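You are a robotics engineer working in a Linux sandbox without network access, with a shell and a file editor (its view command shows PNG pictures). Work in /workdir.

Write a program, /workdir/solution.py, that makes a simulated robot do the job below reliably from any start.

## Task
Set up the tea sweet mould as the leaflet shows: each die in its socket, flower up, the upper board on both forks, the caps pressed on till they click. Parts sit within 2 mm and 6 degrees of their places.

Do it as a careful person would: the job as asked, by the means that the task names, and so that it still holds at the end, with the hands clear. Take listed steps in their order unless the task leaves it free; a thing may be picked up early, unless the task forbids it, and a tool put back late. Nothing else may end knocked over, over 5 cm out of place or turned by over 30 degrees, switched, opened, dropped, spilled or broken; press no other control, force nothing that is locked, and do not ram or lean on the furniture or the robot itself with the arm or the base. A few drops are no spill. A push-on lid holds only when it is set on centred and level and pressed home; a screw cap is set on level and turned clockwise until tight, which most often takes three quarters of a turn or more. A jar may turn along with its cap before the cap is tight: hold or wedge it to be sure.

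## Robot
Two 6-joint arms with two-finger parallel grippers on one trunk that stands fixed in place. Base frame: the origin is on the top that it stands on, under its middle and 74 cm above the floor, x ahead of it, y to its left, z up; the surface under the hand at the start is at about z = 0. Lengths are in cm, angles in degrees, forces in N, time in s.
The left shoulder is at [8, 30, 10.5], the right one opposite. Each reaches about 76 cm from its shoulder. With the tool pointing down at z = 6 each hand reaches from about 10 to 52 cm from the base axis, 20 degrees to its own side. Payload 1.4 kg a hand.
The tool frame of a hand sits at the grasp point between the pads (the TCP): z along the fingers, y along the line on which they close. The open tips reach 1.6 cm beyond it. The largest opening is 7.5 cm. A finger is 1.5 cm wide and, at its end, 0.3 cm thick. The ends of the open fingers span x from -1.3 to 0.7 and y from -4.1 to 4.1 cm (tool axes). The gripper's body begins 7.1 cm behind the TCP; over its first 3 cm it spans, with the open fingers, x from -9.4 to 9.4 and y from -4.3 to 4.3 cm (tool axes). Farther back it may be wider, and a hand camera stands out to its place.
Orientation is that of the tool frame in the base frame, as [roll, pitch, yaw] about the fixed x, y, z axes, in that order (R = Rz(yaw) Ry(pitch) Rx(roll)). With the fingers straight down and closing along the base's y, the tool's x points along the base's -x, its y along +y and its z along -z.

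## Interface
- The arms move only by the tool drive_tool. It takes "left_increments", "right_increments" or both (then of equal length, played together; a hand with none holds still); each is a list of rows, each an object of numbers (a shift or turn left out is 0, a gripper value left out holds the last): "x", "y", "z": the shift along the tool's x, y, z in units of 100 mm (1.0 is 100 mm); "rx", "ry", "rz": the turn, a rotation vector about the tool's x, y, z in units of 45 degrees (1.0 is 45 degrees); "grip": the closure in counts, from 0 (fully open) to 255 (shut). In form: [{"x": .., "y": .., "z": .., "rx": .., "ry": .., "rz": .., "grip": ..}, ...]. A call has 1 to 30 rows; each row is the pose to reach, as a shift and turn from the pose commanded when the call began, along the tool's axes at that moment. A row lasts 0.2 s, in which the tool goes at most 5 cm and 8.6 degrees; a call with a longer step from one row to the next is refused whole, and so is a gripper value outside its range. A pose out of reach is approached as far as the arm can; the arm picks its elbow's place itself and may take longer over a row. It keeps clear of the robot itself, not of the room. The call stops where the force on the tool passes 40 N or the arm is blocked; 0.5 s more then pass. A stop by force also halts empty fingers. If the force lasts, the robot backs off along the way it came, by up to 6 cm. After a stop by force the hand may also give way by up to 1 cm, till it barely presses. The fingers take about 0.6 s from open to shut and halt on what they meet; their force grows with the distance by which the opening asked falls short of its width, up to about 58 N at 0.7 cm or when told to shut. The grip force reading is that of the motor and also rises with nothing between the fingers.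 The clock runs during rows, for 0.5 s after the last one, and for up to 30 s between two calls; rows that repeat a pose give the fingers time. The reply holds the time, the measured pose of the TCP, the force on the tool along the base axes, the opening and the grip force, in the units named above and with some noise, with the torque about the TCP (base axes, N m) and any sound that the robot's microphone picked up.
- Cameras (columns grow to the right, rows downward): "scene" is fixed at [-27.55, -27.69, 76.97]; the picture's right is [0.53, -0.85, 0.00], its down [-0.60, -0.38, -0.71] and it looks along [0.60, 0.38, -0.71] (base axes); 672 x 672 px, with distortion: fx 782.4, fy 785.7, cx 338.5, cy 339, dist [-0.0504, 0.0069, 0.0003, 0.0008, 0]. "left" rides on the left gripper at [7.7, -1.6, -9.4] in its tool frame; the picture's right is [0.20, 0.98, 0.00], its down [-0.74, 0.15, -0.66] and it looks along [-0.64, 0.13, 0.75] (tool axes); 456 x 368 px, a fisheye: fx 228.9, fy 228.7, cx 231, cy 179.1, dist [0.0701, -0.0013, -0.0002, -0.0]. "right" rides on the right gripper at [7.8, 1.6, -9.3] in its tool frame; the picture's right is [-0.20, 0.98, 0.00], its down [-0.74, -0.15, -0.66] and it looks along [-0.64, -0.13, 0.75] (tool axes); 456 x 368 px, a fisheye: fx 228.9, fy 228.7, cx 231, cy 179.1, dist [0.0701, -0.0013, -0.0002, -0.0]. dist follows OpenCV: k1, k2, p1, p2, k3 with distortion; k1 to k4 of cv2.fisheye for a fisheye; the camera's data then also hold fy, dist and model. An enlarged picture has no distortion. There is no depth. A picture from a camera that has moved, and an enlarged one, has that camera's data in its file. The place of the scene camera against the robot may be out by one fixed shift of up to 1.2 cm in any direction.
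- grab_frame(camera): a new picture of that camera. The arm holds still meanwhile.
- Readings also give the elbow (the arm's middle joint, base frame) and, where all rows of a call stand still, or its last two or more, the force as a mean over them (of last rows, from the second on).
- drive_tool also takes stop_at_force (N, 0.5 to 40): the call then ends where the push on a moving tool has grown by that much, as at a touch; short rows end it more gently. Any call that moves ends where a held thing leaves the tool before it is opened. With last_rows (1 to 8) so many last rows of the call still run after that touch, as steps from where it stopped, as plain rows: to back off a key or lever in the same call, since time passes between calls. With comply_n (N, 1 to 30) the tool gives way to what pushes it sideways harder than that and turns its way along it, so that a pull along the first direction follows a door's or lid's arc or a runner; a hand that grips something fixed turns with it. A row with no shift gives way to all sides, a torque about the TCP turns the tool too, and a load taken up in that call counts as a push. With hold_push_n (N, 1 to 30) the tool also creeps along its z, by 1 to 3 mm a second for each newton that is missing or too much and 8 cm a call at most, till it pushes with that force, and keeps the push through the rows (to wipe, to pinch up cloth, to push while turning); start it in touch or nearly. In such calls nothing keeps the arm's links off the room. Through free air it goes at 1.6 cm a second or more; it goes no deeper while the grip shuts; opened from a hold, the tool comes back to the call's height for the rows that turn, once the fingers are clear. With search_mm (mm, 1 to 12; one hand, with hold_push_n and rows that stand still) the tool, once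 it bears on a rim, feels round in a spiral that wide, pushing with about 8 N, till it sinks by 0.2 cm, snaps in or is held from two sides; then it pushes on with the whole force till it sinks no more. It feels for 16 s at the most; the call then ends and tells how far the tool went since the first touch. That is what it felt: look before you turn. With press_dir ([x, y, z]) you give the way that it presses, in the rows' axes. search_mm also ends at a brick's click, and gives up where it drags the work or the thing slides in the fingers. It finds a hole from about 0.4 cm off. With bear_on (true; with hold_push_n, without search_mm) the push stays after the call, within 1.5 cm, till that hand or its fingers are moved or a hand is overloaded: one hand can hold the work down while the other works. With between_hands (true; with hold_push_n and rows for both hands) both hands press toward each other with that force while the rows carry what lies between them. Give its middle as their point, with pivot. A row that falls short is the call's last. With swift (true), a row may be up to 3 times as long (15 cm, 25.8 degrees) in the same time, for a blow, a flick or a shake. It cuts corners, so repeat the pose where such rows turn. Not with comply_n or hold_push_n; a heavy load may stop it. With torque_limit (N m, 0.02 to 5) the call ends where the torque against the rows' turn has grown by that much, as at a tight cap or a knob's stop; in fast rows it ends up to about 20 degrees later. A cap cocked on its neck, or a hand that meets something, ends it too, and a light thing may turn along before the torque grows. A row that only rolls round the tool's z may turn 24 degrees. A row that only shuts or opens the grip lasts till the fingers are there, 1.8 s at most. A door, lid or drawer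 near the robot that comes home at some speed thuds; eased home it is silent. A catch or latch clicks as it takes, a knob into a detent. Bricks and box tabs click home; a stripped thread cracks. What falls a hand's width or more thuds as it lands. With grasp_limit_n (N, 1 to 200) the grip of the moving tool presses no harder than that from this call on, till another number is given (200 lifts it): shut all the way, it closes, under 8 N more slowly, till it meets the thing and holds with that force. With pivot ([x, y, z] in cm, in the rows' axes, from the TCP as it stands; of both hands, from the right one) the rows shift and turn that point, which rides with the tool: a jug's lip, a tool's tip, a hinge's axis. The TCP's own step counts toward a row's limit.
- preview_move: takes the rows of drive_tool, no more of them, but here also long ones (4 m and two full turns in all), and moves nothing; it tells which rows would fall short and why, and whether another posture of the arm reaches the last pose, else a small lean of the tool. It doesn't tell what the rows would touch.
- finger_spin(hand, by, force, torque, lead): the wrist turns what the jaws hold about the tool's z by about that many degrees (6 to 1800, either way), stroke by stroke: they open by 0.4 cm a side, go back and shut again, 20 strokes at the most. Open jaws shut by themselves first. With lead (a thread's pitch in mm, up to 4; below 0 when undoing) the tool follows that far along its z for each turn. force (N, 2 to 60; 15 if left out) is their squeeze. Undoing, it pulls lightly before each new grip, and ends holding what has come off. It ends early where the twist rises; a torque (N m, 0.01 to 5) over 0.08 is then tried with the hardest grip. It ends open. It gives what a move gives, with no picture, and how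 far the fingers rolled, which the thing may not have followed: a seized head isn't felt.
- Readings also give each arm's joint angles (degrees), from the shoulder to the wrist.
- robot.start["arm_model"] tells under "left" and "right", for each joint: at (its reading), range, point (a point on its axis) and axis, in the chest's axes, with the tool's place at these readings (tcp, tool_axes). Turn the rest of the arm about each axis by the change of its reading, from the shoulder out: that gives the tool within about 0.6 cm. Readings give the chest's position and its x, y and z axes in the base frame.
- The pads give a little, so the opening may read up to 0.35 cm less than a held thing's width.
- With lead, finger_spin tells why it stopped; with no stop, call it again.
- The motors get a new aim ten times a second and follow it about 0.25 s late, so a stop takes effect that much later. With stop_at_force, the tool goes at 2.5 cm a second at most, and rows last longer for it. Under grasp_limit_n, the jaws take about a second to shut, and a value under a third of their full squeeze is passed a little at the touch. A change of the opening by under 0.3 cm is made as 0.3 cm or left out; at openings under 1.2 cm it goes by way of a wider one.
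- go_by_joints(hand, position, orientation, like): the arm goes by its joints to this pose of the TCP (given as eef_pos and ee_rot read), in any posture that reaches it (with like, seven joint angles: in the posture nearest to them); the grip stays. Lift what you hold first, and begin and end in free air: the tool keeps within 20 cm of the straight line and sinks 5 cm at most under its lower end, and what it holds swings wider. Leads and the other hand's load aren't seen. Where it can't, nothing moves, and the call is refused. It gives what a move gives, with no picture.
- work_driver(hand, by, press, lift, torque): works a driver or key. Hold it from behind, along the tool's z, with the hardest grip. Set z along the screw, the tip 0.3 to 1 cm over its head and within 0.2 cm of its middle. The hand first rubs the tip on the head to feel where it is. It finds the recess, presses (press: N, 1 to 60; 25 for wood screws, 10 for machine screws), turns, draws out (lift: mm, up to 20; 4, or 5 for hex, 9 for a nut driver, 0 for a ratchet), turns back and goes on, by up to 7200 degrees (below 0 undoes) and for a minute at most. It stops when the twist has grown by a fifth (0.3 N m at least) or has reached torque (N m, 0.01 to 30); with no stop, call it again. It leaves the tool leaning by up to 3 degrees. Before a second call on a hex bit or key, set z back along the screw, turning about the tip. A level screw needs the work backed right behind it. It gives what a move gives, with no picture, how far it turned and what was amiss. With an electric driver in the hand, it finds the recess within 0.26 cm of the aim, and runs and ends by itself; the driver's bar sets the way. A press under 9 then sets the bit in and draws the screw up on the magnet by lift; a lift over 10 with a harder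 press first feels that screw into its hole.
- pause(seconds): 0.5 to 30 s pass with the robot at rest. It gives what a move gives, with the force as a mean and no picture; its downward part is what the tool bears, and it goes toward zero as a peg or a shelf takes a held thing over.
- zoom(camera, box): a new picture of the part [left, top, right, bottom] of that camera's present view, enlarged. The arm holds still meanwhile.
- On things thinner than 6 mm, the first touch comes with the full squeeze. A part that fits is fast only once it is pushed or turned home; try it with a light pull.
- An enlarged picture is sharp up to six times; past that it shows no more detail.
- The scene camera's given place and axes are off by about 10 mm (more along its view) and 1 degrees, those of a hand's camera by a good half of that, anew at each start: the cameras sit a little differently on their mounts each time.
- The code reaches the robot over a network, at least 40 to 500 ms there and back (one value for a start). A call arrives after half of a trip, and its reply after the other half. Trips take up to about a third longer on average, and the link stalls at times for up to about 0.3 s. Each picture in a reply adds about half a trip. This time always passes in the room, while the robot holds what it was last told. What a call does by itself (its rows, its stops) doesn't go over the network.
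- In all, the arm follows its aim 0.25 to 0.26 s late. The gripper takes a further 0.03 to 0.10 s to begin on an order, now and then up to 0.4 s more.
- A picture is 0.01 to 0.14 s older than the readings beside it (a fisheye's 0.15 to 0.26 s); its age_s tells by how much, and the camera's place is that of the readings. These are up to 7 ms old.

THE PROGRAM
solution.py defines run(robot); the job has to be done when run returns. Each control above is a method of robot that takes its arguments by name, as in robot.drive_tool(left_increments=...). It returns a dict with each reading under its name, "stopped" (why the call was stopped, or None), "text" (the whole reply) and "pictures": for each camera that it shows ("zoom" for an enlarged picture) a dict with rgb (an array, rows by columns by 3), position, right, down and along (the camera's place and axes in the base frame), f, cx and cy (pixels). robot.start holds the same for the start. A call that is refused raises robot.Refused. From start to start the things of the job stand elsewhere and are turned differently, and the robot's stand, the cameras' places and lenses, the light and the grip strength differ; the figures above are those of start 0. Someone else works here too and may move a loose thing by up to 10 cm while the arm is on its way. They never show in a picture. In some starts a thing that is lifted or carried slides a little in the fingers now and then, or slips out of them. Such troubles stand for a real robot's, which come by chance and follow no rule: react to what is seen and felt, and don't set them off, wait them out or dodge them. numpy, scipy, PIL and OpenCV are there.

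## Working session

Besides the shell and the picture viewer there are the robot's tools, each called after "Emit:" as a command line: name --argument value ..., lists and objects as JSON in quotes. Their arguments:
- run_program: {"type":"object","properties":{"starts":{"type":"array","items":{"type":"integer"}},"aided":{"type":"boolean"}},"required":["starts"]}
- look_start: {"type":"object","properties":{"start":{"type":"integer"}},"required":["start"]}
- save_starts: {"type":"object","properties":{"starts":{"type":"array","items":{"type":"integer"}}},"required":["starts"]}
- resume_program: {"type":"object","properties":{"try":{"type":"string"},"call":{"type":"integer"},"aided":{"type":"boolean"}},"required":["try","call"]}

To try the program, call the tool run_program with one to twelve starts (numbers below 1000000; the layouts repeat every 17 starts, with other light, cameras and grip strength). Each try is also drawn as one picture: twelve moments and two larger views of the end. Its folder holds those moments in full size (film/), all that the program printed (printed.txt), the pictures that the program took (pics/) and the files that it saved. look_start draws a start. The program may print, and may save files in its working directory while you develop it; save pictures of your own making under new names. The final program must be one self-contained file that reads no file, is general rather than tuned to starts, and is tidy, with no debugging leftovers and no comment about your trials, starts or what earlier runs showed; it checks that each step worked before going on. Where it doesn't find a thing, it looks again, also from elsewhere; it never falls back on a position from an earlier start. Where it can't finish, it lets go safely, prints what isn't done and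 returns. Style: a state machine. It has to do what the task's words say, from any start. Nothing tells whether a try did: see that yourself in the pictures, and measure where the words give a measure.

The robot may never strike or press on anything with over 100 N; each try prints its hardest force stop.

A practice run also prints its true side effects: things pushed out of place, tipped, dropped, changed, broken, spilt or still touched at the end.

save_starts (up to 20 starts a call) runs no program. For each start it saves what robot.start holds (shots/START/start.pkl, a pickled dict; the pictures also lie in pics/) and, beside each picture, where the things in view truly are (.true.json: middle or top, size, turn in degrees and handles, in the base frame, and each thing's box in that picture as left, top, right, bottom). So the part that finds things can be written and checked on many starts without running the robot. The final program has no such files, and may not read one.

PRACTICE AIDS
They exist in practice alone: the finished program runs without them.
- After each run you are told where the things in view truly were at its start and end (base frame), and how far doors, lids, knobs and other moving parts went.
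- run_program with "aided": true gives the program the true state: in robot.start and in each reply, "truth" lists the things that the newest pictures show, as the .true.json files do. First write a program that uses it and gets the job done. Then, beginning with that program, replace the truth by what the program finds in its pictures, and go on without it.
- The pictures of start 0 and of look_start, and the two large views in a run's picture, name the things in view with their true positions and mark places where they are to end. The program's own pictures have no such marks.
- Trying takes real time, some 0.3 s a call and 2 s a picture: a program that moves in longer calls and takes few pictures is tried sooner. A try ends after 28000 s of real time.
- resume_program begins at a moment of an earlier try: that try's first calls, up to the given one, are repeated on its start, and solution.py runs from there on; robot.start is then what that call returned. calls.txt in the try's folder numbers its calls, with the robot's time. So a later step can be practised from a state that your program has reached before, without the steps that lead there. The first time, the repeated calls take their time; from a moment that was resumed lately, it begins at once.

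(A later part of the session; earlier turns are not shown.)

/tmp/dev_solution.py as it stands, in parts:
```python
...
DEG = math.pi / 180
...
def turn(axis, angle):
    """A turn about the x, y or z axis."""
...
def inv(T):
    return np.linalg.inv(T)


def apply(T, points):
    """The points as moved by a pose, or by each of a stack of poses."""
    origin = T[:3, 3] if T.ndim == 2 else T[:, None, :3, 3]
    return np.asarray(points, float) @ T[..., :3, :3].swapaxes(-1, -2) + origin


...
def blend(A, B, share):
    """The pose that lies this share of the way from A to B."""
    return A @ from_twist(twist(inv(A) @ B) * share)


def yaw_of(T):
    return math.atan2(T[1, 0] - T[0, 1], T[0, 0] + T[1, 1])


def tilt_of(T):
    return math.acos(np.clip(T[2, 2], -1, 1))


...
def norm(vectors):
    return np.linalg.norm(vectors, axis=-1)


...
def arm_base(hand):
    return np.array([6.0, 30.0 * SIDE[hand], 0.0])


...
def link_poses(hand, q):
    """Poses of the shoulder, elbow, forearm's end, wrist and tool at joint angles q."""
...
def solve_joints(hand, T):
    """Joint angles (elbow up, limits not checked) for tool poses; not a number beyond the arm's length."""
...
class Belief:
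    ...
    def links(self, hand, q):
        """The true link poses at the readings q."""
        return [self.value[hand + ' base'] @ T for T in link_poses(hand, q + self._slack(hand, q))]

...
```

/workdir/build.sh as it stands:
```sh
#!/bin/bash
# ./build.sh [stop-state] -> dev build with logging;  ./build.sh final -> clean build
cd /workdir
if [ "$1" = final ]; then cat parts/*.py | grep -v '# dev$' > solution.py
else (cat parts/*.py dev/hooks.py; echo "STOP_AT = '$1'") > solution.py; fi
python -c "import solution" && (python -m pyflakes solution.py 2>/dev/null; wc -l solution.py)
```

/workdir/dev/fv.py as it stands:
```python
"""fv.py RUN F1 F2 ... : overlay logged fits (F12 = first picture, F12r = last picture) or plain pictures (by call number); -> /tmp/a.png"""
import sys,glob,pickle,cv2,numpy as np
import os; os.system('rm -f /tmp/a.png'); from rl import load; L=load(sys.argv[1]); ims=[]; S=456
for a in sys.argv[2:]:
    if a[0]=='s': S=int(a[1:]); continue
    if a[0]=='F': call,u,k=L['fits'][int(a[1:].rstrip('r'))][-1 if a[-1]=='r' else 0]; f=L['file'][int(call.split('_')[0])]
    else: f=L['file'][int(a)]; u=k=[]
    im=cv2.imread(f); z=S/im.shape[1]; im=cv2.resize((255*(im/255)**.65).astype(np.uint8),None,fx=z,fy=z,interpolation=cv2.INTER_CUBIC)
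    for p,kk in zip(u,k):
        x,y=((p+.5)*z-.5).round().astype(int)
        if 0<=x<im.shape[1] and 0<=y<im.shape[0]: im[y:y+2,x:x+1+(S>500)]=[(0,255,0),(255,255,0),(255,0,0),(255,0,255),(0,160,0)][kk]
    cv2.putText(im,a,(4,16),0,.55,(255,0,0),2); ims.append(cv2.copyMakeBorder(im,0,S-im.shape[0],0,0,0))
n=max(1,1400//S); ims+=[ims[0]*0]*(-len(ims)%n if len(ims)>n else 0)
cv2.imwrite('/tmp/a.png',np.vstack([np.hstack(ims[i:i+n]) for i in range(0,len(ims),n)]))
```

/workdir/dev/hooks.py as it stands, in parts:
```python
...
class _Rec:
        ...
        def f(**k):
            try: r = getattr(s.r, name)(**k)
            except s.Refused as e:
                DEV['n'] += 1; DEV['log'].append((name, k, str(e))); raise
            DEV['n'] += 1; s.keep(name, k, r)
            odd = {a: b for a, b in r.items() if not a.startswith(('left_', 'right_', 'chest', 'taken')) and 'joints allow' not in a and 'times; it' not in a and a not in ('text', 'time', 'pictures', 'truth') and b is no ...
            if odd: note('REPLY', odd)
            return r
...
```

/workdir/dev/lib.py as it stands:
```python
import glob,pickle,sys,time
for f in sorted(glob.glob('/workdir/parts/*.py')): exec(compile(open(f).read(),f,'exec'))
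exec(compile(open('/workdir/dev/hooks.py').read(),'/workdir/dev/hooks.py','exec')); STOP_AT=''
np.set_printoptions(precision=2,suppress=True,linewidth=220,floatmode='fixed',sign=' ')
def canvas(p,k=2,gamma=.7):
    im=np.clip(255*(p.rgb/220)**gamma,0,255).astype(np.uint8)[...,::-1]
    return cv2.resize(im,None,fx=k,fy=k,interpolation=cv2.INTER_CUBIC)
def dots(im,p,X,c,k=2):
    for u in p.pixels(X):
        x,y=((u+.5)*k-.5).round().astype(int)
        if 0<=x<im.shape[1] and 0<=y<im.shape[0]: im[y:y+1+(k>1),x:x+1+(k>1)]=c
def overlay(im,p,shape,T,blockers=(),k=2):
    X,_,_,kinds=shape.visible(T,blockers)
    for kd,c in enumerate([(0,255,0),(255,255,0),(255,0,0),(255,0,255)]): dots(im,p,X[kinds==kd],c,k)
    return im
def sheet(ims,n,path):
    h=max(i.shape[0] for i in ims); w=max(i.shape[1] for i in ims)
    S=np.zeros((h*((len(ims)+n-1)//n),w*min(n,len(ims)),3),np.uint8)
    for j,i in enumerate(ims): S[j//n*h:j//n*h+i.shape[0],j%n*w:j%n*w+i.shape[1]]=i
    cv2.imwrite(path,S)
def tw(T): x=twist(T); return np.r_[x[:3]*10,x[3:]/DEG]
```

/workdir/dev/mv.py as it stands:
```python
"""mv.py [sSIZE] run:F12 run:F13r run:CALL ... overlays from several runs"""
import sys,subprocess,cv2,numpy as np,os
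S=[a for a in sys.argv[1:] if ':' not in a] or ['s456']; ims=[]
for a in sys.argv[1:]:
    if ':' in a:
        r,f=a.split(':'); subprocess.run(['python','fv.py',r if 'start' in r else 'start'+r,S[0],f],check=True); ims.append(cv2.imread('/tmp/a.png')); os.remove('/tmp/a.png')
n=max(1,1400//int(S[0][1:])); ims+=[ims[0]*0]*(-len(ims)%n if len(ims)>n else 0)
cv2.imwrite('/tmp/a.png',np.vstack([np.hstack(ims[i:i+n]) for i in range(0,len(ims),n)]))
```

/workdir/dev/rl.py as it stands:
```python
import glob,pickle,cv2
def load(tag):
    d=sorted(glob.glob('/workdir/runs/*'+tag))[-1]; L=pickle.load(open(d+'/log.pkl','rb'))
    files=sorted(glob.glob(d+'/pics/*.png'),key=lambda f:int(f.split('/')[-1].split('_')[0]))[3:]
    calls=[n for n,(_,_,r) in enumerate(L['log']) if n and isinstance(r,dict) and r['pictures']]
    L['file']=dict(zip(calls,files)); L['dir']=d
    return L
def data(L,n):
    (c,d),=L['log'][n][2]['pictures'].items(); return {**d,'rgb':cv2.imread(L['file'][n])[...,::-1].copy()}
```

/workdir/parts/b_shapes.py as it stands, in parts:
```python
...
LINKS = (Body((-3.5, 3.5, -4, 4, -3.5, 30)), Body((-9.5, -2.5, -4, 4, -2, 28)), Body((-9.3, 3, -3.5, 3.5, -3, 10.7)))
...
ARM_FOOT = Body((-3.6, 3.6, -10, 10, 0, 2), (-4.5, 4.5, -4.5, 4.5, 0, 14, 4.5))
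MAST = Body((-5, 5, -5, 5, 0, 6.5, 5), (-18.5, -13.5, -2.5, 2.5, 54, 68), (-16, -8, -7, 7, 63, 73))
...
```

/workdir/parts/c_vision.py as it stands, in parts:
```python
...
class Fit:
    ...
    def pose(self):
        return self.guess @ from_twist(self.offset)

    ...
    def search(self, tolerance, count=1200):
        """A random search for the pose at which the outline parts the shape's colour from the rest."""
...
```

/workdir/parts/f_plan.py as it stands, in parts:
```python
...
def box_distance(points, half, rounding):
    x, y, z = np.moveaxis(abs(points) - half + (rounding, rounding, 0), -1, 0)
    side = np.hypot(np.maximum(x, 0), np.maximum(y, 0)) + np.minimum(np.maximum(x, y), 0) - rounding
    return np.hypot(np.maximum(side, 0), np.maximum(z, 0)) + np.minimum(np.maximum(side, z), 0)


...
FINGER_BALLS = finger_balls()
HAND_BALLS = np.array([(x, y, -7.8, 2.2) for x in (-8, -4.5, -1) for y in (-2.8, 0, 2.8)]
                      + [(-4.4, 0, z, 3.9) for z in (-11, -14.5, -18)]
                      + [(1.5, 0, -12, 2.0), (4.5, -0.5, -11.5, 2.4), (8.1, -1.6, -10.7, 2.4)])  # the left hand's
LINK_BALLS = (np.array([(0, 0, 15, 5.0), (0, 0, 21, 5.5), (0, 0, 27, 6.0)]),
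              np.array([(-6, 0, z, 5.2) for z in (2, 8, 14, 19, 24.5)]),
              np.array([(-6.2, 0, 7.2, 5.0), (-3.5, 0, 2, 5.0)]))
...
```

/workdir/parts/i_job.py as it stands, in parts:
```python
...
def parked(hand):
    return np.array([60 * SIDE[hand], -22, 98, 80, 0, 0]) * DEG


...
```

Emit:
run_program --starts '[3]' --aided true

```text
start 3: the program ran to its end; ended at 244 s after 514 calls; force stops 0; side effects: none; picture: runs/017_start3/film.png
truly, at the start (base frame, cm): lower die board middle [39.3, -3.4, 4.3], turned -87.0 degrees; round sweet die middle [30.8, 9.6, 2.0], turned 167.0 degrees; square sweet die middle [49.4, 15.3, 2.0], turned 165.0 degrees; oval sweet die middle [51.0, -2.5, 2.0], turned 13.0 degrees; hexagonal sweet die middle [57.7, 17.7, 2.0], turned -178.0 degrees; diamond sweet die middle [21.4, 17.1, 2.0], turned 162.0 degrees; upper cup board middle [15.4, -4.8, 1.2], turned -82.0 degrees; spacer fork middle [47.1, -29.7, 0.8], turned -77.0 degrees; spacer fork middle [34.1, -33.5, 0.8], turned 35.0 degrees; red post cap middle [27.9, -1.8, 1.1], turned -73.0 degrees; red post cap middle [29.6, -15.1, 1.1], turned 54.0 degrees; sweet mould leaflet middle [65.5, -9.0, 13.3], turned -91.0 degrees
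truly, at the end (base frame, cm): lower die board middle [39.3, -3.4, 4.3], turned -87.0 degrees; round sweet die middle [30.8, 9.6, 2.0], turned 167.0 degrees; square sweet die middle [49.4, 15.3, 2.0], turned 165.0 degrees; oval sweet die middle [51.0, -2.5, 2.0], turned 13.0 degrees; hexagonal sweet die middle [57.7, 17.7, 2.0], turned -178.0 degrees; diamond sweet die middle [21.4, 17.1, 2.0], turned 162.0 degrees; upper cup board middle [15.4, -4.8, 1.2], turned -82.0 degrees; spacer fork middle [47.1, -29.7, 0.8], turned -77.0 degrees; spacer fork middle [34.1, -33.5, 0.8], turned 35.0 degrees; red post cap middle [27.9, -1.8, 1.1], turned -73.0 degrees; red post cap middle [29.6, -15.1, 1.1], turned 54.0 degrees
```

```bash
cd /workdir && ./build.sh && python - <<'E'
import pickle,glob,collections,re
o=pickle.load(open(sorted(glob.glob('runs/*/prev.pkl'))[-1],'rb'))
c=collections.Counter(re.sub(r'-?\d+\.\d+','#',r[2])[:260] for r in o)
for k,v in c.most_common(12): print(v,repr(k))
E
```

```text
1972 solution.py
381 'every row is in reach'
41 "left hand would fall short: row 4 (row 4: the arm would meet the robot's body; short by # cm and # degrees; no clear posture reaches the last pose from here; it does with the tool turned by [#, #, #] degrees about the base axes)"
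30 "left hand would fall short: row 4 (row 4: the arm would meet the robot's body; short by # cm and # degrees; no clear posture reaches the last pose from here)"
12 "left hand would fall short: row 4 (row 4: the arm would meet the robot's body; short by # cm and # degrees; another posture of the arm reaches the last pose)"
11 "left hand would fall short: row 3, 4 (row 3: the arm would meet the robot's body; short by # cm and # degrees; another posture of the arm reaches the last pose)"
6 'left hand would fall short: row 3, 4 (row 3: joint 6 at its end (1 is at the shoulder); short by # cm and # degrees; another posture of the arm reaches the last pose)'
4 "left hand would fall short: row 3, 4 (row 3: the arm would meet the robot's body; short by # cm and # degrees; no clear posture reaches the last pose from here)"
4 'left hand would fall short: row 4 (row 4: the arm would meet the other arm; short by # cm and # degrees; another posture of the arm reaches the last pose)'
4 "left hand would fall short: row 3, 4 (row 3: the arm would meet the robot's body; short by # cm and # degrees; no clear posture reaches the last pose from here; it does with the tool turned by [#, #, #] degrees about the base axes)"
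3 'left hand would fall short: row 3, 4 (row 3: joint 4, 6 at its end (1 is at the shoulder); short by # cm and # degrees; another posture of the arm reaches the last pose)'
2 'left hand would fall short: row 3, 4 (row 3: joint 6 at its end (1 is at the shoulder); short by # cm and # degrees; no clear posture reaches the last pose from here; it does with the tool turned by [#, #, #] degrees about the base axes)'
1 'left hand would fall short: row 4 (row 4: the arm would meet the other arm; short by # cm and # degrees; no clear posture reaches the last pose from here; it does with the tool turned by [#, #, #] degrees about the base axes)'
```

```bash
cd /workdir/dev && cp $(ls ../runs/*/prev.pkl | tail -1) prev.pkl && cat > sc.py <<'E'
from lib import *
import re
o=pickle.load(open('prev.pkl','rb'))
B=[];OK=[];BAD=[]
for t,far,r in o:
    if 'every' in r: OK.append(t)
    elif 'short: row 4' in r:
        s=float(re.search(r'short by ([\d.]+)',r)[1]); B.append(('O' if 'other' in r.split(';')[0] else 'B',blend(t,far,s/norm((9,6))))); BAD.append(t)
def parts(T,gap=4.8):
    q=solve_joints('left',T); links=link_poses('left',q)
    fb=FINGER_BALLS.copy(); fb[:,1]+=np.sign(fb[:,1])*gap/2
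    groups={'fing':(links[-1],fb),'plate':(links[-1],HAND_BALLS[:9]),'cyl':(links[-1],HAND_BALLS[9:12]),'cam':(links[-1],HAND_BALLS[12:]),'l4':(links[2],LINK_BALLS[2])}
    ol=link_poses('right',parked('right'))
    bodies={'mast':(MAST,np.eye(4)),'foot':(ARM_FOOT,pose(arm_base('left'))),'up':(LINKS[0],links[0]),'ofoot':(ARM_FOOT,pose(arm_base('right'))),'oup':(LINKS[0],ol[0])}
    res=[]
    for g,(F,b) in groups.items():
        P=apply(F,b[:,:3])
        for n,(body,Tb) in bodies.items():
            for k,(fr,half,ro) in enumerate(body.boxes):
                d=box_distance(apply(inv(Tb@fr),P),half,ro)-b[:,3]; i=d.argmin(); res.append((d[i],g,n+str(k),apply(inv(Tb@turn('z',q[0]) if n=='foot' else Tb),P[i]),b[i]))
    return sorted(res,key=lambda r:r[0])
if __name__=='__main__':
    rows=[(k,parts(T)) for k,T in B]
    for k,p in sorted(rows,key=lambda r:(r[1][0][2],r[1][0][1],r[1][0][0])): print(k,'%.1f'%p[0][0],p[0][1],p[0][2],p[0][3].round(0).astype(int),'| %.1f'%p[1][0],*p[1][1:3])
E
python sc.py
```

```text
B 0.7 fing foot0 [ 11   1   2] | 1.5 fing up0
B 0.9 fing foot0 [11 -4  2] | 4.2 fing up0
B 1.0 fing foot0 [11 -4  3] | 2.8 fing up0
B 1.1 fing foot0 [11 -2  3] | 2.0 fing up0
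B 1.1 fing foot0 [10 -6  4] | 2.5 plate up0
B 1.1 fing foot0 [ 11   0   3] | 1.7 fing up0
B 1.1 fing foot0 [11 -1  2] | 1.6 fing up0
B 1.2 fing foot0 [ 11   1   3] | 1.4 fing up0
B 1.2 fing foot0 [11 -4  2] | 4.8 fing up0
B 1.3 fing foot0 [ 11   3   2] | 2.9 fing up0
B 1.6 fing foot0 [12 -1  5] | 2.4 fing up0
B 1.6 fing foot0 [11 -2  4] | 1.7 fing up0
B 1.8 fing foot0 [ 11   4   2] | 3.6 fing up0
B 1.9 fing foot0 [ 11   2   4] | 2.1 fing up0
B 1.9 fing foot0 [11 -3  4] | 2.9 fing up0
B 1.9 fing foot0 [ 11   4   3] | 3.7 fing up0
B 2.1 fing foot0 [11 -1  4] | 2.8 fing up0
B 2.1 fing foot0 [12 -2  5] | 3.6 fing up0
B 2.2 fing foot0 [ 11   2   5] | 3.2 plate up0
B 2.3 fing foot0 [ 10   5   4] | 2.9 fing up0
B 2.4 fing foot0 [ 12   2   2] | 3.1 fing up0
B 2.4 fing foot0 [11 -3  5] | 2.9 fing up0
B 2.8 fing foot0 [12 -2  6] | 2.8 fing up0
B 3.2 fing foot0 [13 -3  5] | 3.5 plate up0
B 3.4 fing foot0 [11 -3  5] | 4.8 fing up0
B 0.4 fing mast0 [ 3  5  8] | 1.5 fing mast3
B 0.5 fing mast0 [ 2  5  9] | 1.5 plate mast3
B 0.8 fing mast0 [ 5  1  9] | 2.0 fing mast3
B 1.2 fing mast0 [ 5  1  9] | 2.0 fing mast3
B 0.2 cam mast3 [  1   4  14] | 5.4 cam mast0
B 0.4 cam mast3 [ 2 -4 11] | 1.6 cam mast0
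B 0.9 cam mast3 [  3   4  11] | 1.9 cam mast0
B 1.1 cam mast3 [  3   3  11] | 2.4 cam mast0
B 0.7 fing mast3 [ 1 -4 10] | 0.7 fing mast0
B -1.8 l4 mast3 [-3  5 21] | 2.5 fing mast0
B 3.4 l4 mast3 [  4   6  22] | 3.4 fing up0
O -1.8 l4 oup0 [-3  7 17] | 3.7 cyl oup0
O -1.5 l4 oup0 [-5  7 18] | 4.5 cyl oup0
O -1.5 l4 oup0 [-5  7 18] | 4.6 cyl oup0
O -1.4 l4 oup0 [-5  7 18] | 4.7 plate oup0
O -1.4 l4 oup0 [-5  7 20] | 4.8 cyl oup0
B -0.6 cam up0 [ 5  0  9] | 3.1 fing up0
B -0.5 cam up0 [ 5  0  9] | 3.6 cam foot1
B -0.5 cam up0 [ 5  5  7] | 2.8 fing up0
B -0.3 cam up0 [ 6  2  6] | 1.6 cam foot1
B 0.0 cam up0 [ 6  5  7] | 3.1 fing up0
B 0.1 cam up0 [  6   0  10] | 3.8 fing up0
B 0.2 cam up0 [ 4  2 -6] | 1.8 cam foot1
B 0.3 cam up0 [ 3  5 -6] | 2.5 cam foot1
B 0.4 cam up0 [ 6  1  2] | 1.0 cam foot1
B 0.5 cam up0 [ 5 -7  1] | 2.0 cam foot1
B 0.7 cam up0 [ 6 -6  8] | 3.0 fing up0
B 0.7 cam up0 [ 7 -1  3] | 0.9 cam foot1
B 0.9 cam up0 [ 5 -7  0] | 1.7 fing foot0
B 1.4 cam up0 [ 7 -4 10] | 4.2 fing foot0
B 1.6 cam up0 [ 6 -7  5] | 3.2 cam foot1
B 2.0 cam up0 [ 8 -6  8] | 2.7 fing foot0
B 2.3 cam up0 [ 6  8  3] | 2.5 fing up0
B 3.1 cam up0 [ 7 -8  3] | 3.2 fing up0
B 0.0 fing up0 [ 4 -4 -5] | 0.5 plate up0
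B 0.1 fing up0 [ 5 -1 -3] | 1.6 plate up0
B 0.2 fing up0 [ 5 -2 -5] | 0.9 plate up0
B 0.2 fing up0 [ 4 -4 -3] | 1.9 cam up0
B 0.4 fing up0 [ 5  0 -5] | 1.4 fing foot0
B 0.6 fing up0 [ 5  2 -5] | 1.4 cam up0
B 0.9 fing up0 [ 5  1 -4] | 2.1 fing foot1
B 1.0 fing up0 [ 6 -1 -4] | 2.4 cam up0
B 1.1 fing up0 [ 6 -4 -4] | 2.2 fing foot0
B 1.1 fing up0 [ 6 -1 -3] | 2.2 fing foot1
B 1.1 fing up0 [ 6  1 -5] | 1.3 fing foot0
B 1.2 fing up0 [ 5 -3 -4] | 2.5 cam up0
B 1.2 fing up0 [ 6  3 -5] | 2.1 plate up0
B 1.2 fing up0 [ 6  1 -5] | 1.3 fing foot0
B 1.4 fing up0 [ 6 -1 -4] | 1.8 fing foot0
B 1.4 fing up0 [ 6 -4 -4] | 2.5 plate up0
B 1.5 fing up0 [ 6  2 -4] | 3.2 plate up0
B 1.6 fing up0 [ 6  4 -6] | 2.0 plate up0
B 1.8 fing up0 [ 6 -4 -6] | 2.2 plate up0
B 1.9 fing up0 [ 6 -4 -4] | 3.4 fing foot0
B 2.0 fing up0 [ 6  2 -6] | 2.1 cam up0
B 2.0 fing up0 [ 7  3 -3] | 2.3 fing foot0
B 2.1 fing up0 [ 7  3 -3] | 3.7 fing foot1
B 2.2 fing up0 [ 7  5 -3] | 3.4 plate up0
B 2.3 fing up0 [ 7  2 -4] | 3.3 fing foot0
B 2.7 fing up0 [ 7  4 -6] | 2.8 plate up0
B 2.7 fing up0 [ 7 -2 -4] | 3.6 fing foot1
B 2.9 fing up0 [ 8 -3 -4] | 3.3 fing foot0
B 1.0 plate up0 [ 6 -1 -6] | 1.6 fing foot0
```

```bash
cd /workdir/dev && python - <<'E'
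from sc import *
import collections
for gaps in ((4.8,),(7.5,),(7.5,0)):
    D=collections.defaultdict(list)
    for k,T in B:
        p=min((parts(T,g)[0] for g in gaps),key=lambda r:r[0]); D[p[1],p[2]].append(p[0])
    print(gaps,' '.join('%s/%s %.1f..%.1f(%d)'%(*k,min(v),max(v),len(v)) for k,v in D.items()))
ok=np.array([parts(T)[0][0] for T in OK]); bad=np.array([parts(T)[0][0] for T in BAD])
for m in (0,1,1.5,2,2.5,3,3.5): print(m,(ok>m).sum(),(bad>m).sum())
E
cd ..; ./n 5 | tail -22 | head -8 | cut -c1-200; cat dev/why.py
```

```text
(4.8,) fing/up0 0.0..2.9(28) plate/up0 1.0..1.0(1) fing/foot0 0.7..3.4(25) l4/oup0 -1.8..-1.4(5) cam/mast3 0.2..1.1(4) cam/up0 -0.6..3.1(18) l4/mast3 -1.8..3.4(2) fing/mast0 0.4..1.2(4) fing/mast3 0.7..0.7(1)
(7.5,) fing/foot0 -0.1..3.0(18) plate/up0 1.0..1.0(1) fing/up0 -1.0..2.4(38) l4/oup0 -1.8..-1.4(5) cam/mast3 0.2..1.1(4) cam/up0 -0.6..2.0(16) l4/mast3 -1.8..-1.8(1) fing/mast0 -0.2..0.9(3) fing/mast3 -0.3..0.9(2)
(7.5, 0) fing/foot0 -0.1..3.0(18) plate/up0 1.0..1.0(1) fing/up0 -1.0..2.4(38) l4/oup0 -1.8..-1.4(5) cam/mast3 0.2..1.1(4) cam/up0 -0.6..2.0(16) l4/mast3 -1.8..-1.8(1) fing/mast0 -0.2..0.6(3) fing/mast3 -0.3..0.9(2)
0 352 57
1 276 22
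1.5 228 13
2 184 6
2.5 156 1
3 129 0
3.5 98 0
399 581s PLAN cap 2 left inf cap by the diamond die 0.00
399 581s SETBACK the cap 2 can't be reached
399 581s STATE recover
399 581s STATE choose
399 581s PLAN cap 2 left inf cap by the diamond die 0.00
399 581s SETBACK the cap 2 can't be reached
399 581s STATE recover
399 581s STATE choose
from fake import *
import fake
def setup(i):
    fake.LAY=layout(i); j=Job(Fake(i)); DEV['job']=j; j.world.scan(None); return j,j.world
if __name__=='__main__':
  for a in sys.argv[1:]:
    i,name=a.split(':'); j,w=setup(int(i)); th=next(t for t in w.things if t.name.startswith(name)); sh=th.shape
    tools,widths,costs=(np.array(c) for c in zip(*sh.grasps)); G=(w.pose(th)@sh.symmetries[:,None]@tools).reshape(-1,4,4); gaps=np.tile(np.minimum(widths+PICK_SPARE,OPEN),len(sh.symmetries))
    print(a,w.pose(th)[:3,3])
    for h in HANDS:
        sp=Space(w,h,th,False); rows=[]
        q0=w.belief.joints(h,G); q1=w.belief.joints(h,shift(z=HOVER)@G); room=np.minimum(joint_room(h,q0),joint_room(h,q1))/DEG
        for k in np.flatnonzero((room>-14)&(G[:,2,2]<-.3)):
            c0,c1=(sp.clearance(q[k][None],gaps[k:k+1])[0] for q in (q0,q1)); rows.append((min(room[k]/10,c0,c1),room[k],c0,c1,np.arccos(-G[k,2,2])/DEG,*q0[k]/DEG))
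        for r in sorted(rows)[::-1][:4]: print(' ',h,np.array(r[1:]))
```

```bash
cd /workdir && ./n 5 | grep -E 'identify|cap 2|cap 1|PLAN' | cut -c1-170 | awk '!/PLAN cap 2/ || !s++' ; cd dev; python - <<'E'
from lib import *
from rl import *
L=load('start5')
n,s,P=L['states'][-2]
for k,T in P.items(): print(k,T[:3,3],yaw_of(T)/DEG,tilt_of(T)/DEG)
E
```

```text
13 18s identify leaflet scene rival 0 [70.6 8.7 0.0] -101.25 0.00 F2 q0.96 p0.00 e102 s6 [47.6 -56.7 24.5 -2.0 0.6 -1.8]
14 18s identify upper scene rival 0.81 [28.1 10.6 0.0] -101.05 0.00 F3 q0.98 p0.00 e129 s12 [-3.7 3.8 -9.3 -0.2 0.8 -0.6]
15 18s identify lower scene rival 0.43 [40.8 4.3 -0.0] -88.47 0.00 F4 q0.84 p0.00 e118 s12 [-2.1 3.0 -3.1 0.2 0.2 4.3]
16 18s identify square scene rival 0.38 [-5.1 40.9 0.0] 60.00 0.00 F5 q0.41 p0.00 e27 s10 [-2.4 -1.1 -1.4 -0.8 -0.1 2.0]
17 18s identify fork scene rival 0.45 [12.8 98.5 -0.0] 167.59 0.00 F6 q0.50 p0.00 e25 s13 [-6.6 -8.8 -4.8 5.8 0.4 1.4]
18 18s identify fork scene rival 0.17 [15.6 -20.9 -0.0] -31.03 0.00 F7 q0.83 p0.00 e18 s45 [0.8 0.9 -3.3 -0.1 -0.5 -4.0]
19 18s identify round scene rival 0.70 [57.9 39.0 0.0] 0.00 0.00 F8 q0.85 p0.82 e48 s25 [0.9 0.2 -0.1 0.0 0.1 3.1]
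20 18s identify round scene rival 0.00 [22.8 -23.2 0.0] 11.25 0.00 F9 q0.00 p0.00 e0 s0 [0.0 0.0 0.0 0.0 0.0 0.0]
21 18s identify fork scene rival 0.00 [34.1 32.5 -0.0] 62.07 0.00 F10 q0.04 p0.00 e1 s29 [0.0 0.0 0.0 0.0 0.0 0.0]
22 18s identify oval scene rival 0.77 [41.6 38.5 0.0] 138.46 0.00 F11 q0.90 p0.89 e12 s27 [0.7 -2.4 0.1 0.3 -0.1 -15.1]
23 18s identify round scene rival 0.00 [31.0 47.6 0.0] 11.25 0.00 F12 q0.00 p0.00 e0 s0 [0.0 0.0 0.0 0.0 0.0 0.0]
24 18s identify hexagonal scene rival 0.27 [31.7 80.6 4.0] 0.00 180.00 F13 q0.37 p0.00 e10 s25 [-2.0 2.7 0.5 -0.4 0.2 -27.0]
25 18s identify fork scene rival 0.36 [36.1 82.0 -0.0] -124.14 0.00 F14 q0.45 p0.00 e2 s23 [-0.4 -0.0 0.3 -0.1 -0.0 11.7]
26 18s identify round scene rival 0.00 [65.5 73.8 0.0] 11.25 0.00 F15 q0.00 p0.00 e0 s0 [0.0 0.0 0.0 0.0 0.0 0.0]
27 18s identify cap scene rival 0 [25.6 -12.1 -0.0] 0.00 0.00 F16 q0.94 p0.00 e13 s38 [0.9 -1.4 -1.2 -0.1 -0.4 -2.0]
28 18s identify cap scene rival 0 [39.7 -12.2 -0.0] 0.00 0.00 F17 q0.00 p0.00 e0 s0 [0.0 0.0 0.0 0.0 0.0 0.0]
29 18s identify cap scene rival 0 [33.7 -19.0 -0.0] 0.00 0.00 F18 q0.00 p0.00 e0 s0 [0.0 0.0 0.0 0.0 0.0 0.0]
32 43s identify square left rival 0.31 [26.7 87.7 0.0] 30.00 0.00 F24 q0.33 p0.45 e8 s19 [0.5 -0.8 0.3 -0.0 0.1 -12.4]
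33 43s identify diamond left rival 0.64 [29.7 32.3 0.0] 13.85 0.00 F25 q0.85 p0.00 e6 s36 [3.1 -0.6 -0.6 -0.0 0.2 -25.7]
34 43s identify diamond left rival 0.45 [16.0 83.0 4.0] 0.00 180.00 F26 q0.47 p0.00 e18 s18 [-1.5 2.5 -0.9 0.2 0.1 7.0]
35 43s identify diamond left rival 0.41 [65.1 75.7 1.2] 157.53 90.00 F27 q0.44 p0.00 e3 s15 [0.1 0.0 -1.0 15.0 10.8 0.0]
41 64s track cap 1 right 0.61 F36 q0.95 p0.00 e12 s10 [0.4 0.1 -0.4 0.8 -1.3 -2.2]
42 64s identify fork right rival 0.24 [22.6 -24.2 0.0] 37.24 0.00 F37 q0.83 p0.00 e22 s38 [0.2 1.5 2.4 -1.4 0.2 8.0]
43 64s identify diamond right rival 0.35 [58.9 76.1 1.2] -22.47 90.00 F38 q0.38 p0.00 e18 s7 [-0.2 -2.0 -5.1 13.6 9.9 -1.4]
44 64s identify diamond right rival 0.21 [76.3 -19.7 4.0] 0.00 180.00 F39 q0.22 p0.00 e6 s22 [3.0 -0.8 -0.3 -0.0 -0.0 31.3]
45 64s identify cap right rival 0 [32.5 -18.5 2.1] 0.00 180.00 F40 q0.81 p0.00 e12 s48 [-1.4 -0.3 1.7 0.6 0.1 -1.8]
48 80s track cap 1 right 1.17 F45 q0.90 p0.00 e12 s9 [-0.4 0.1 -0.0 -1.3 -1.4 -0.1]
48 80s track cap 2 right 3.49 F46 q0.86 p0.00 e12 s10 [0.4 0.8 1.8 -3.4 -1.0 2.0]
49 80s identify diamond right rival 0.38 [42.0 79.2 4.0] 0.00 180.00 F47 q0.39 p0.00 e18 s19 [1.4 -1.0 2.1 1.3 -0.1 -6.1]
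50 80s identify diamond right rival 0.51 [13.7 91.0 1.2] -51.27 90.00 F48 q0.52 p0.00 e28 s10 [-5.1 7.7 -7.8 8.1 6.3 -2.5]
51 80s identify square right rival 0.31 [29.0 47.8 0.0] 60.00 0.00 F49 q0.56 p0.93 e22 s28 [4.4 4.2 0.0 -0.1 0.2 -12.2]
52 80s identify fork right rival 0.30 [24.2 90.8 0.0] -37.24 0.00 F50 q0.35 p0.00 e25 s10 [-5.7 -2.3 0.7 2.3 -0.4 22.8]
53 80s identify fork right rival 0.29 [29.2 90.0 0.0] -37.24 0.00 F51 q0.37 p0.00 e25 s10 [6.8 -3.1 2.4 1.5 -0.2 25.0]
58 107s identify diamond left rival 0.31 [10.6 103.1 1.2] -51.27 90.00 F52 q0.33 p0.05 e28 s7 [-0.2 0.0 -10.1 -4.2 -3.0 0.3]
59 107s identify diamond left rival 0.32 [15.3 93.3 4.0] 0.00 180.00 F53 q0.33 p0.00 e18 s24 [-1.4 -1.4 1.4 -0.5 -0.5 14.6]
60 107s identify square left rival 0.15 [34.0 83.9 4.0] 0.00 180.00 F54 q0.23 p0.00 e18 s41 [-11.0 -4.3 2.0 0.3 -0.2 -5.0]
64 123s identify diamond left rival 0.36 [46.5 76.6 1.2] -71.13 90.00 F59 q0.41 p0.00 e16 s18 [2.0 1.6 3.8 7.7 -4.9 -0.3]
65 123s identify square left rival 0.36 [28.9 48.4 0.0] 30.00 0.00 F60 q0.97 p0.93 e27 s43 [1.9 1.0 0.6 -0.2 0.1 17.7]
66 123s identify hexagonal left rival 0.35 [31.6 40.7 0.0] 30.00 0.00 F61 q0.97 p0.95 e31 s48 [2.5 1.4 0.8 -0.3 0.1 -6.7]
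67 123s identify diamond left rival 0.43 [29.6 32.2 0.0] 166.15 0.00 F62 q0.96 p0.94 e28 s52 [0.5 -2.8 0.4 0.4 -0.1 1.3]
67 123s PLAN square die left 0.36 square die 10.00
95 163s PLAN oval die left 0.44 oval die 10.00
125 200s PLAN hexagonal die left 0.90 hexagonal die 15.01
153 236s PLAN round die left 1.54 round die 20.00
184 275s PLAN diamond die left 3.16 diamond die 20.00
218 318s PLAN fork 2 right 0.79 fork by the diamond die 10.00
226 334s track cap 1 right 1.19 F134 q0.89 p0.00 e6 s11 [0.9 -0.4 0.0 0.0 -1.0 1.6]
226 334s track cap 2 right 3.53 F135 q0.95 p0.00 e13 s10 [0.3 -0.7 2.2 2.8 2.4 -3.3]
227 334s identify fork right rival 0.34 [23.7 -17.4 0.0] 43.45 0.00 F136 q0.75 p0.00 e17 s51 [1.1 1.2 1.3 -1.1 0.5 4.3]
231 342s PLAN fork 1 right 1.36 fork by the diamond die 14.99
235 348s track cap 1 right 2.36 F139 q0.83 p0.00 e12 s12 [0.2 0.9 0.1 -2.6 0.3 0.9]
267 384s PLAN fork 2 left 3.03 fork by the round die 25.01
273 401s track cap 1 left 2.75 F156 q0.91 p0.00 e12 s19 [0.7 0.3 -0.9 -2.2 1.3 -2.3]
274 401s   first cap 2 left F157 q0.94 p0.00 e13 s85 [-0.4 -0.0 3.4 -0.2 0.1 3.6]
274 401s   MOVED cap 2 5.36
274 401s track cap 2 left 3.57 F158 q0.95 p0.00 e13 s87 [-0.4 0.0 3.4 -0.1 0.2 15.0]
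323 465s PLAN upper board left 1.05 upper board 15.03
368 532s PLAN cap 1 left 1.46 cap by the round die 10.01
374 548s track cap 1 left 0.65 F200 q0.94 p0.00 e12 s85 [-0.3 -0.7 0.2 -0.5 -0.4 1.6]
374 548s track cap 2 left 2.17 F202 q0.93 p0.00 e9 s10 [1.1 -0.4 0.7 -0.6 2.9 1.0]
377 551s track cap 1 left 0.61 F203 q0.94 p0.00 e12 s91 [-0.2 -0.3 -0.2 -0.6 -0.3 0.6]
379 553s track cap 1 left 0.74 F204 q0.90 p0.00 e13 s18 [0.0 -0.3 -0.5 0.6 -0.2 2.3]
384 559s track cap 1 left 0.45 F205 q0.89 p0.00 e7 s108 [-0.0 -0.3 0.8 -0.0 0.7 0.0]
387 565s track cap 1 left 0.62 F207 q0.88 p0.00 e7 s40 [-0.0 0.0 -0.3 0.9 0.7 -0.3]
391 569s track cap 1 left 0.29 F209 q0.91 p0.00 e7 s40 [-0.0 -0.0 -0.1 0.5 0.5 -0.2]
394 572s track cap 1 left 0.40 F211 q0.87 p0.00 e7 s40 [0.1 -0.1 -0.2 0.3 0.8 -0.1]
399 581s track cap 1 left 0.50 F213 q0.93 p0.00 e13 s39 [-0.7 -0.1 -0.1 1.7 1.2 -0.8]
399 581s PLAN cap 2 left inf cap by the diamond die 0.00
399 581s SETBACK the cap 2 can't be reached
399 581s SETBACK the cap 2 can't be reached
399 581s SETBACK the cap 2 can't be reached
399 581s SETBACK the cap 2 can't be reached
399 581s SETBACK the cap 2 can't be reached
399 581s SETBACK the cap 2 can't be reached
399 581s SETBACK the cap 2 can't be reached
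399 581s SETBACK the cap 2 can't be reached
399 581s SETBACK the cap 2 can't be reached
399 581s SETBACK the cap 2 can't be reached
399 581s SETBACK the cap 2 can't be reached
399 581s SETBACK the cap 2 can't be reached
399 581s SETBACK the cap 2 can't be reached
leaflet [ 62.38   5.04   0.57] -101.68007001052882 2.6517369845475263
lower board [ 38.72   4.79   0.03] -83.95417963481675 0.14370481045334596
upper board [ 38.69   4.78   5.23] -83.91970702008372 0.20438071387018517
round die [ 37.71  14.36   2.63] -61.03527789872768 0.10230145638595103
square die [ 38.20   9.54   2.64] 5.702446107754921 0.207820420800584
oval die [ 38.76   4.78   2.64] 95.98552313403853 0.1573292790025424
hexagonal die [ 39.27   0.01   2.65] -24.039011682917856 0.15950569793510713
diamond die [39.77 -4.72  2.66] 95.5622655901791 0.06288740384933769
fork 1 [ 40.42 -10.96   3.65] -84.32049204545764 0.10249117720957518
fork 2 [ 37.00  20.66   3.60] 96.87581267605157 0.06380897234492322
cap 1 [ 37.23  19.03   7.60] 35.5092302760115 0.16827342810111978
cap 2 [ 32.14 -18.39   2.03] -7.131417020417072 179.99581020571367
```

```bash
cd /workdir && for s in 1 6 8 9 12 13 16; do echo "== $s"; ./n $s | grep -E 'MOVED' | awk '{printf "%s %s %s %s; ",$1,$4,$5,$NF}'; echo; done; ./n 6 | awk '$1>=305 && $1<=360' | grep -E 'PLAN|in hand|align|INSERTED|WIGG|JUDGED|SETBACK|gap|track fork 1' | cut -c1-150; echo; ./n 9 | awk '$1>=228 && $1<=264' | grep -E 'PLAN|in hand|align|INSERTED|WIGG|JUDGED|SETBACK|gap|track fork' | cut -c1-150
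```

```text
== 1
27 leaflet 5.80 5.80; 129 hexagonal die 14.09; 494 lower board 6.12; 
== 6
29 leaflet 5.20 5.20; 40 fork 1 5.26; 341 fork 1 4.78; 477 lower board 5.19; 482 lower board 7.71; 485 lower board 5.71; 
== 8
50 upper board 5.63; 361 lower board 5.97; 379 lower board 4.61; 
== 9
30 lower board 4.89; 44 lower board 7.40; 52 hexagonal die 4.77; 189 diamond die 4.63; 205 diamond die 9.53; 269 lower board 4.58; 333 lower board 4.93; 342 lower board 4.75; 
== 12
38 leaflet 5.84 5.84; 233 diamond die 5.39; 237 diamond die 17.11; 365 upper board 20.33; 521 lower board 7.12; 
== 13
30 leaflet 5.00 5.00; 
== 16
246 diamond die 12.25; 
305 398s track fork 1 left 0.86 F152 q0.86 p0.00 e22 s72 [1.1 0.6 1.1 -0.7 -0.5 0.1]
305 398s in hand [1.0 0.8 0.8 0.5 0.0 -0.2]
309 406s track fork 1 left 0.55 F154 q0.89 p0.00 e21 s48 [0.1 0.0 -0.2 0.4 -0.0 0.1]
314 411s track fork 1 left 0.23 F156 q0.85 p0.00 e22 s48 [0.1 0.0 -0.1 0.2 0.0 -0.0]
314 411s align 0.07 [-0.2 -0.2 2.1 -0.0 -0.1 0.3]
320 418s track fork 1 left 1.28 F158 q0.87 p0.00 e19 s49 [-0.7 -0.4 0.4 -0.1 0.3 -0.2]
320 418s align 0.13 [1.1 -0.2 1.7 0.2 -0.0 0.3]
325 423s track fork 1 left 0.95 F160 q0.87 p0.00 e18 s49 [-0.5 -0.2 0.4 0.2 0.2 -0.1]
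325 423s align 0.10 [0.8 -0.3 0.5 0.1 0.1 0.2]
328 425s track fork 1 left 0.66 F162 q0.79 p0.00 e14 s48 [-0.4 -0.1 0.2 0.2 0.1 -0.1]
328 425s INSERTED fork by the round die [1.1 -0.3 -0.6 -0.0 -0.4 -0.2]
332 430s track fork 1 left 1.75 F165 q0.64 p0.00 e25 s46 [1.8 0.8 -0.1 3.0 1.7 0.1]
332 430s JUDGED fork by the round die True 1.91 [2.7 0.3 -0.5 2.5 1.4 -0.1]
332 430s SETBACK the fork by the round die is not in its place
339 438s JUDGED round die True 0.12 [-0.4 0.0 0.1 -0.1 0.1 -0.0]
340 438s JUDGED square die True 0.09 [-0.3 -0.3 0.1 -0.1 0.1 -0.0]
340 438s JUDGED oval die None 0.17 [-0.0 -0.5 0.1 -0.1 -0.0 0.0]
341 438s track fork 1 left 0.54 F170 q0.88 p0.00 e18 s49 [-1.2 -0.5 -1.3 -2.0 -1.9 0.3]
341 438s JUDGED fork by the round die True 1.36 [1.9 -0.3 -2.4 0.4 -0.8 0.2]
345 444s JUDGED oval die True 0.09 [-0.2 -0.3 0.1 -0.1 -0.0 0.0]
346 444s JUDGED hexagonal die True 0.14 [-0.4 -0.4 0.1 0.1 -0.0 -0.0]
347 444s JUDGED diamond die True 0.13 [0.1 -0.4 0.1 0.1 0.1 -0.2]
348 444s JUDGED fork by the diamond die True 0.05 [0.1 -0.1 0.0 0.1 -0.1 0.1]
348 444s PLAN fork 1 left 2.54 fork by the round die 25.70
352 450s track fork 1 left 1.15 F176 q0.91 p0.00 e18 s59 [0.7 0.2 0.5 -0.5 -0.3 -0.2]
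355 452s track fork 1 left 1.19 F178 q0.89 p0.00 e17 s64 [-0.1 -0.5 0.1 -0.1 -0.3 -0.5]
357 455s track fork 1 left 1.37 F179 q0.80 p0.00 e13 s24 [-0.6 -0.7 0.4 0.5 0.5 -0.0]
359 458s gap 5.04 3.40
359 458s SETBACK the fingers missed the fork 1

228 327s track fork 2 right 2.40 F122 q0.75 p0.00 e28 s23 [-0.4 -0.5 -1.1 -0.3 -0.8 -0.5]
230 330s gap 3.29 3.40
233 333s track fork 2 right 0.59 F123 q0.80 p0.00 e22 s92 [0.5 -0.8 0.6 -0.3 -0.7 0.5]
233 333s in hand [-1.2 0.1 -1.7 -0.4 -0.5 -0.3]
237 342s track fork 2 right 0.43 F125 q0.82 p0.00 e22 s50 [-0.1 -0.1 -0.0 -0.1 -0.1 0.1]
241 346s track fork 2 right 0.28 F127 q0.79 p0.00 e22 s50 [0.0 0.0 -0.0 -0.0 -0.1 0.2]
241 346s align 0.12 [0.4 0.8 0.3 -0.0 0.1 0.4]
246 350s track fork 2 right 0.42 F129 q0.79 p0.00 e22 s50 [-0.0 0.1 0.0 0.1 0.0 0.3]
246 350s align 0.05 [-0.0 -0.4 1.1 -0.1 0.0 0.0]
250 355s track fork 2 right 1.01 F131 q0.84 p0.00 e12 s51 [-0.4 0.0 0.0 -0.1 -0.2 -0.4]
250 355s align 0.11 [0.9 0.4 -0.5 0.2 -0.3 0.1]
256 360s track fork 2 right 0.54 F133 q0.88 p0.00 e12 s51 [-0.3 0.0 0.1 -0.1 -0.1 -0.1]
256 360s align 0.08 [0.8 0.2 -0.1 -0.0 -0.1 0.0]
259 363s track fork 2 right 1.18 F135 q0.84 p0.00 e7 s45 [0.2 -0.2 0.1 -1.2 0.1 -0.0]
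259 363s INSERTED fork by the diamond die [1.2 -0.0 0.5 -0.4 -0.2 0.1]
263 367s track fork 2 right 1.60 F137 q0.70 p0.00 e21 s46 [2.3 -0.3 -0.8 0.4 2.5 -0.4]
263 367s JUDGED fork by the diamond die True 2.24 [3.1 -0.3 -0.1 -0.0 2.2 -0.3]
263 367s SETBACK the fork by the diamond die is not in its place
```

```bash
cd /workdir/dev && python mv.py s456 6:F162 6:F165 6:F170 9:F135 9:F137 6:F179; cd ..; ./n 6 | awk '$1>=359 && $1<=410' | grep -E 'PLAN|in hand|INSERTED|WIGG|JUDGED fork|SETBACK|gap|identify|lower' | cut -c1-150 | head -20; ./n 9 | awk '$1>=263 && $1<=320' | grep -E 'PLAN|in hand|INSERTED|WIGG|JUDGED fork|SETBACK|gap' | cut -c1-150
```

```text
359 458s gap 5.04 3.40
359 458s SETBACK the fingers missed the fork 1
366 468s track lower board left 1.94 F180 q0.87 p0.81 e165 s21 [-0.1 0.0 1.4 0.2 -0.1 -0.1]
367 468s identify fork left rival 0.25 [48.9 29.8 3.6] 68.28 0.00 F182 q0.92 p0.00 e16 s56 [-18.5 1.3 -1.5 0.1 -0.3 -8.4]
367 468s PLAN fork 1 left 2.98 fork by the round die 30.00
371 474s track lower board left 0.87 F184 q0.94 p0.96 e46 s25 [-0.2 -0.0 0.1 -0.1 0.0 0.1]
380 485s gap 3.28 3.40
383 487s in hand [-2.7 0.5 1.5 -0.1 -0.8 -0.5]
386 489s track lower board left 1.13 F188 q0.94 p0.77 e25 s34 [-0.7 0.1 -0.3 -0.0 0.1 0.2]
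389 491s track lower board left 1.04 F190 q0.94 p0.92 e35 s36 [-0.5 0.3 -0.0 0.1 0.1 0.2]
393 496s track lower board left 1.58 F192 q0.98 p0.98 e85 s80 [0.2 0.3 -0.2 0.0 0.2 0.2]
396 499s track lower board left 1.32 F194 q0.97 p0.98 e84 s81 [0.4 0.1 -0.3 -0.0 0.1 0.1]
396 499s INSERTED fork by the round die [1.0 -0.4 -0.4 -0.1 -0.4 0.1]
400 503s track lower board left 1.11 F196 q0.98 p0.98 e77 s76 [-0.0 -0.1 0.1 -0.0 0.1 0.1]
400 503s JUDGED fork by the round die True 0.84 [1.2 -0.3 -0.6 -1.0 -0.1 0.1]
403 509s track lower board left 1.24 F198 q0.94 p0.76 e357 s21 [0.7 -0.6 -0.2 -0.2 -0.2 -0.1]
407 509s JUDGED fork by the round die True 0.32 [0.5 -0.4 -0.1 -0.1 -0.1 0.2]
410 514s track lower board left 2.88 F203 q0.94 p0.87 e182 s23 [0.5 -1.7 -0.0 -0.6 0.1 -0.2]
263 367s JUDGED fork by the diamond die True 2.24 [3.1 -0.3 -0.1 -0.0 2.2 -0.3]
263 367s SETBACK the fork by the diamond die is not in its place
282 397s JUDGED fork by the diamond die True 0.93 [1.3 -0.2 0.6 -0.3 1.5 -0.3]
282 397s PLAN fork 1 right 7.13 fork by the round die 15.00
297 422s gap 3.29 3.40
300 424s in hand [0.6 -0.2 2.1 -0.1 -0.2 -0.3]
317 450s INSERTED fork by the round die [0.3 -0.2 -0.2 0.4 -0.2 0.0]
```

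View /tmp/a.png

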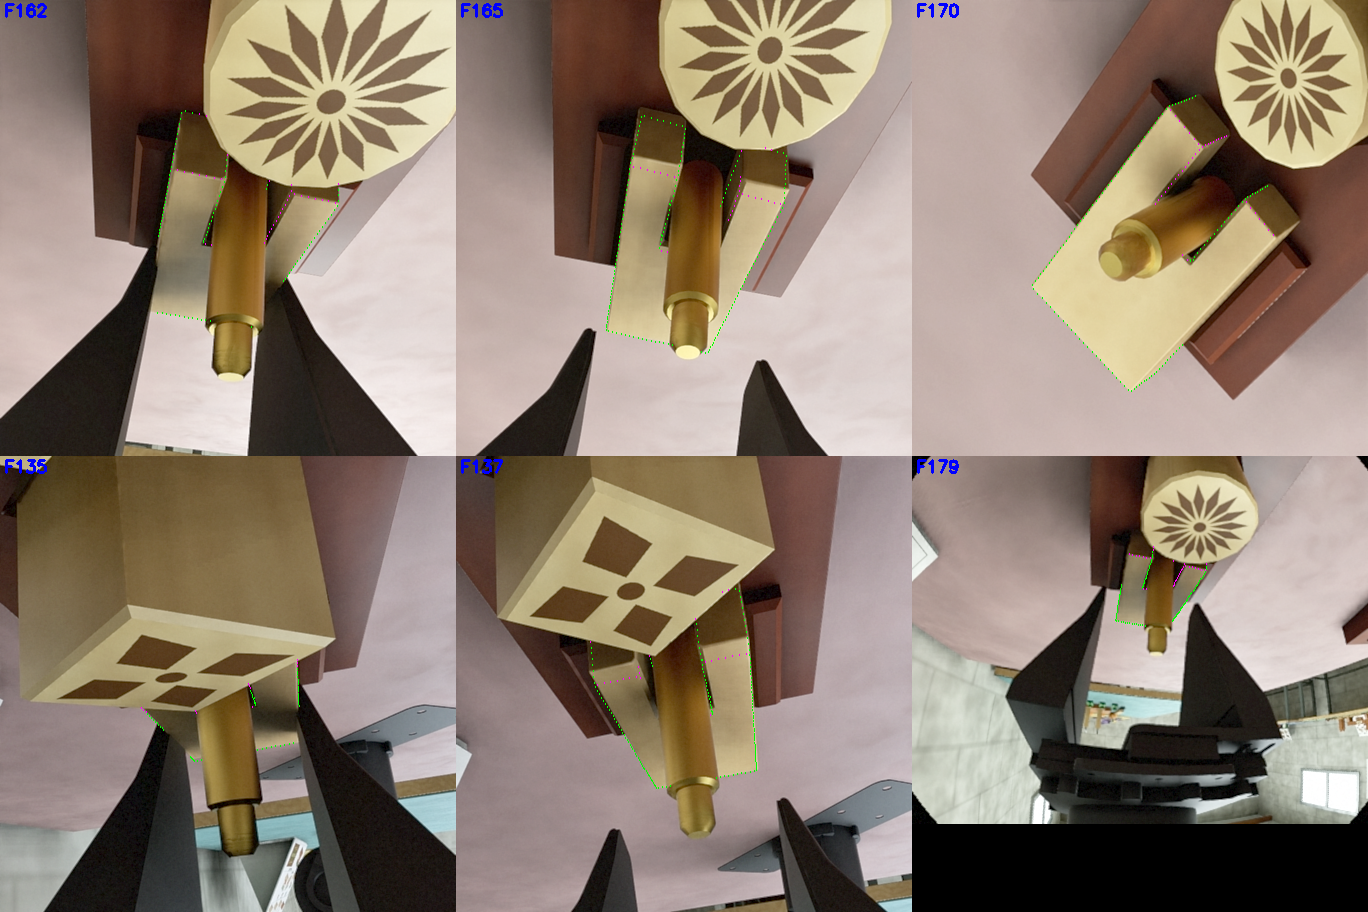

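```bash
cd /workdir/dev && cat rf.py fv.py; python mv.py s690 6:F165 6:F170
```

```text
"""rf.py RUN PATTERN : redo logged 'track' fits with the present code"""
from lib import *
from rl import *
import re
def redo(L,r,**k):
    P=[Picture(data(L,int(c.split('_')[0])),r['table']) for c in r['calls']]
    sh=Assembly(SHAPES['lower'],[(SHAPES[a],b) for a,b in r['parts']]) if r.get('parts') else SHAPES[r['kind']]
    f=Fit(sh,P,r['guess'],r['doubt'],r['blockers'],r['backdrop'],k.get('lenience',r.get('lenience',0.5*(sh.colour!='yellow'))))
    if k.get('search'): f.search(.4)
    return f.refine()
if __name__=='__main__':
  for tag in sys.argv[2:]:
    L=load(tag); out=[]
    for r in L['refit']:
        if re.search(sys.argv[1],r['line']): out.append('%s>%.0f'%(re.search(r' q0\.(\d\d)',r['line'])[1],100*redo(L,r).quality))
    print(tag,' '.join(out))
"""fv.py RUN F1 F2 ... : overlay logged fits (F12 = first picture, F12r = last picture) or plain pictures (by call number); -> /tmp/a.png"""
import sys,glob,pickle,cv2,numpy as np
import os; os.system('rm -f /tmp/a.png'); from rl import load; L=load(sys.argv[1]); ims=[]; S=456
for a in sys.argv[2:]:
    if a[0]=='s': S=int(a[1:]); continue
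    if a[0]=='F': call,u,k=L['fits'][int(a[1:].rstrip('r'))][-1 if a[-1]=='r' else 0]; f=L['file'][int(call.split('_')[0])]
    else: f=L['file'][int(a)]; u=k=[]
    im=cv2.imread(f); z=S/im.shape[1]; im=cv2.resize((255*(im/255)**.65).astype(np.uint8),None,fx=z,fy=z,interpolation=cv2.INTER_CUBIC)
    for p,kk in zip(u,k):
        x,y=((p+.5)*z-.5).round().astype(int)
        if 0<=x<im.shape[1] and 0<=y<im.shape[0]: im[y:y+2,x:x+1+(S>500)]=[(0,255,0),(255,255,0),(255,0,0),(255,0,255),(0,160,0)][kk]
    cv2.putText(im,a,(4,16),0,.55,(255,0,0),2); ims.append(cv2.copyMakeBorder(im,0,S-im.shape[0],0,0,0))
n=max(1,1400//S); ims+=[ims[0]*0]*(-len(ims)%n if len(ims)>n else 0)
cv2.imwrite('/tmp/a.png',np.vstack([np.hstack(ims[i:i+n]) for i in range(0,len(ims),n)]))
```

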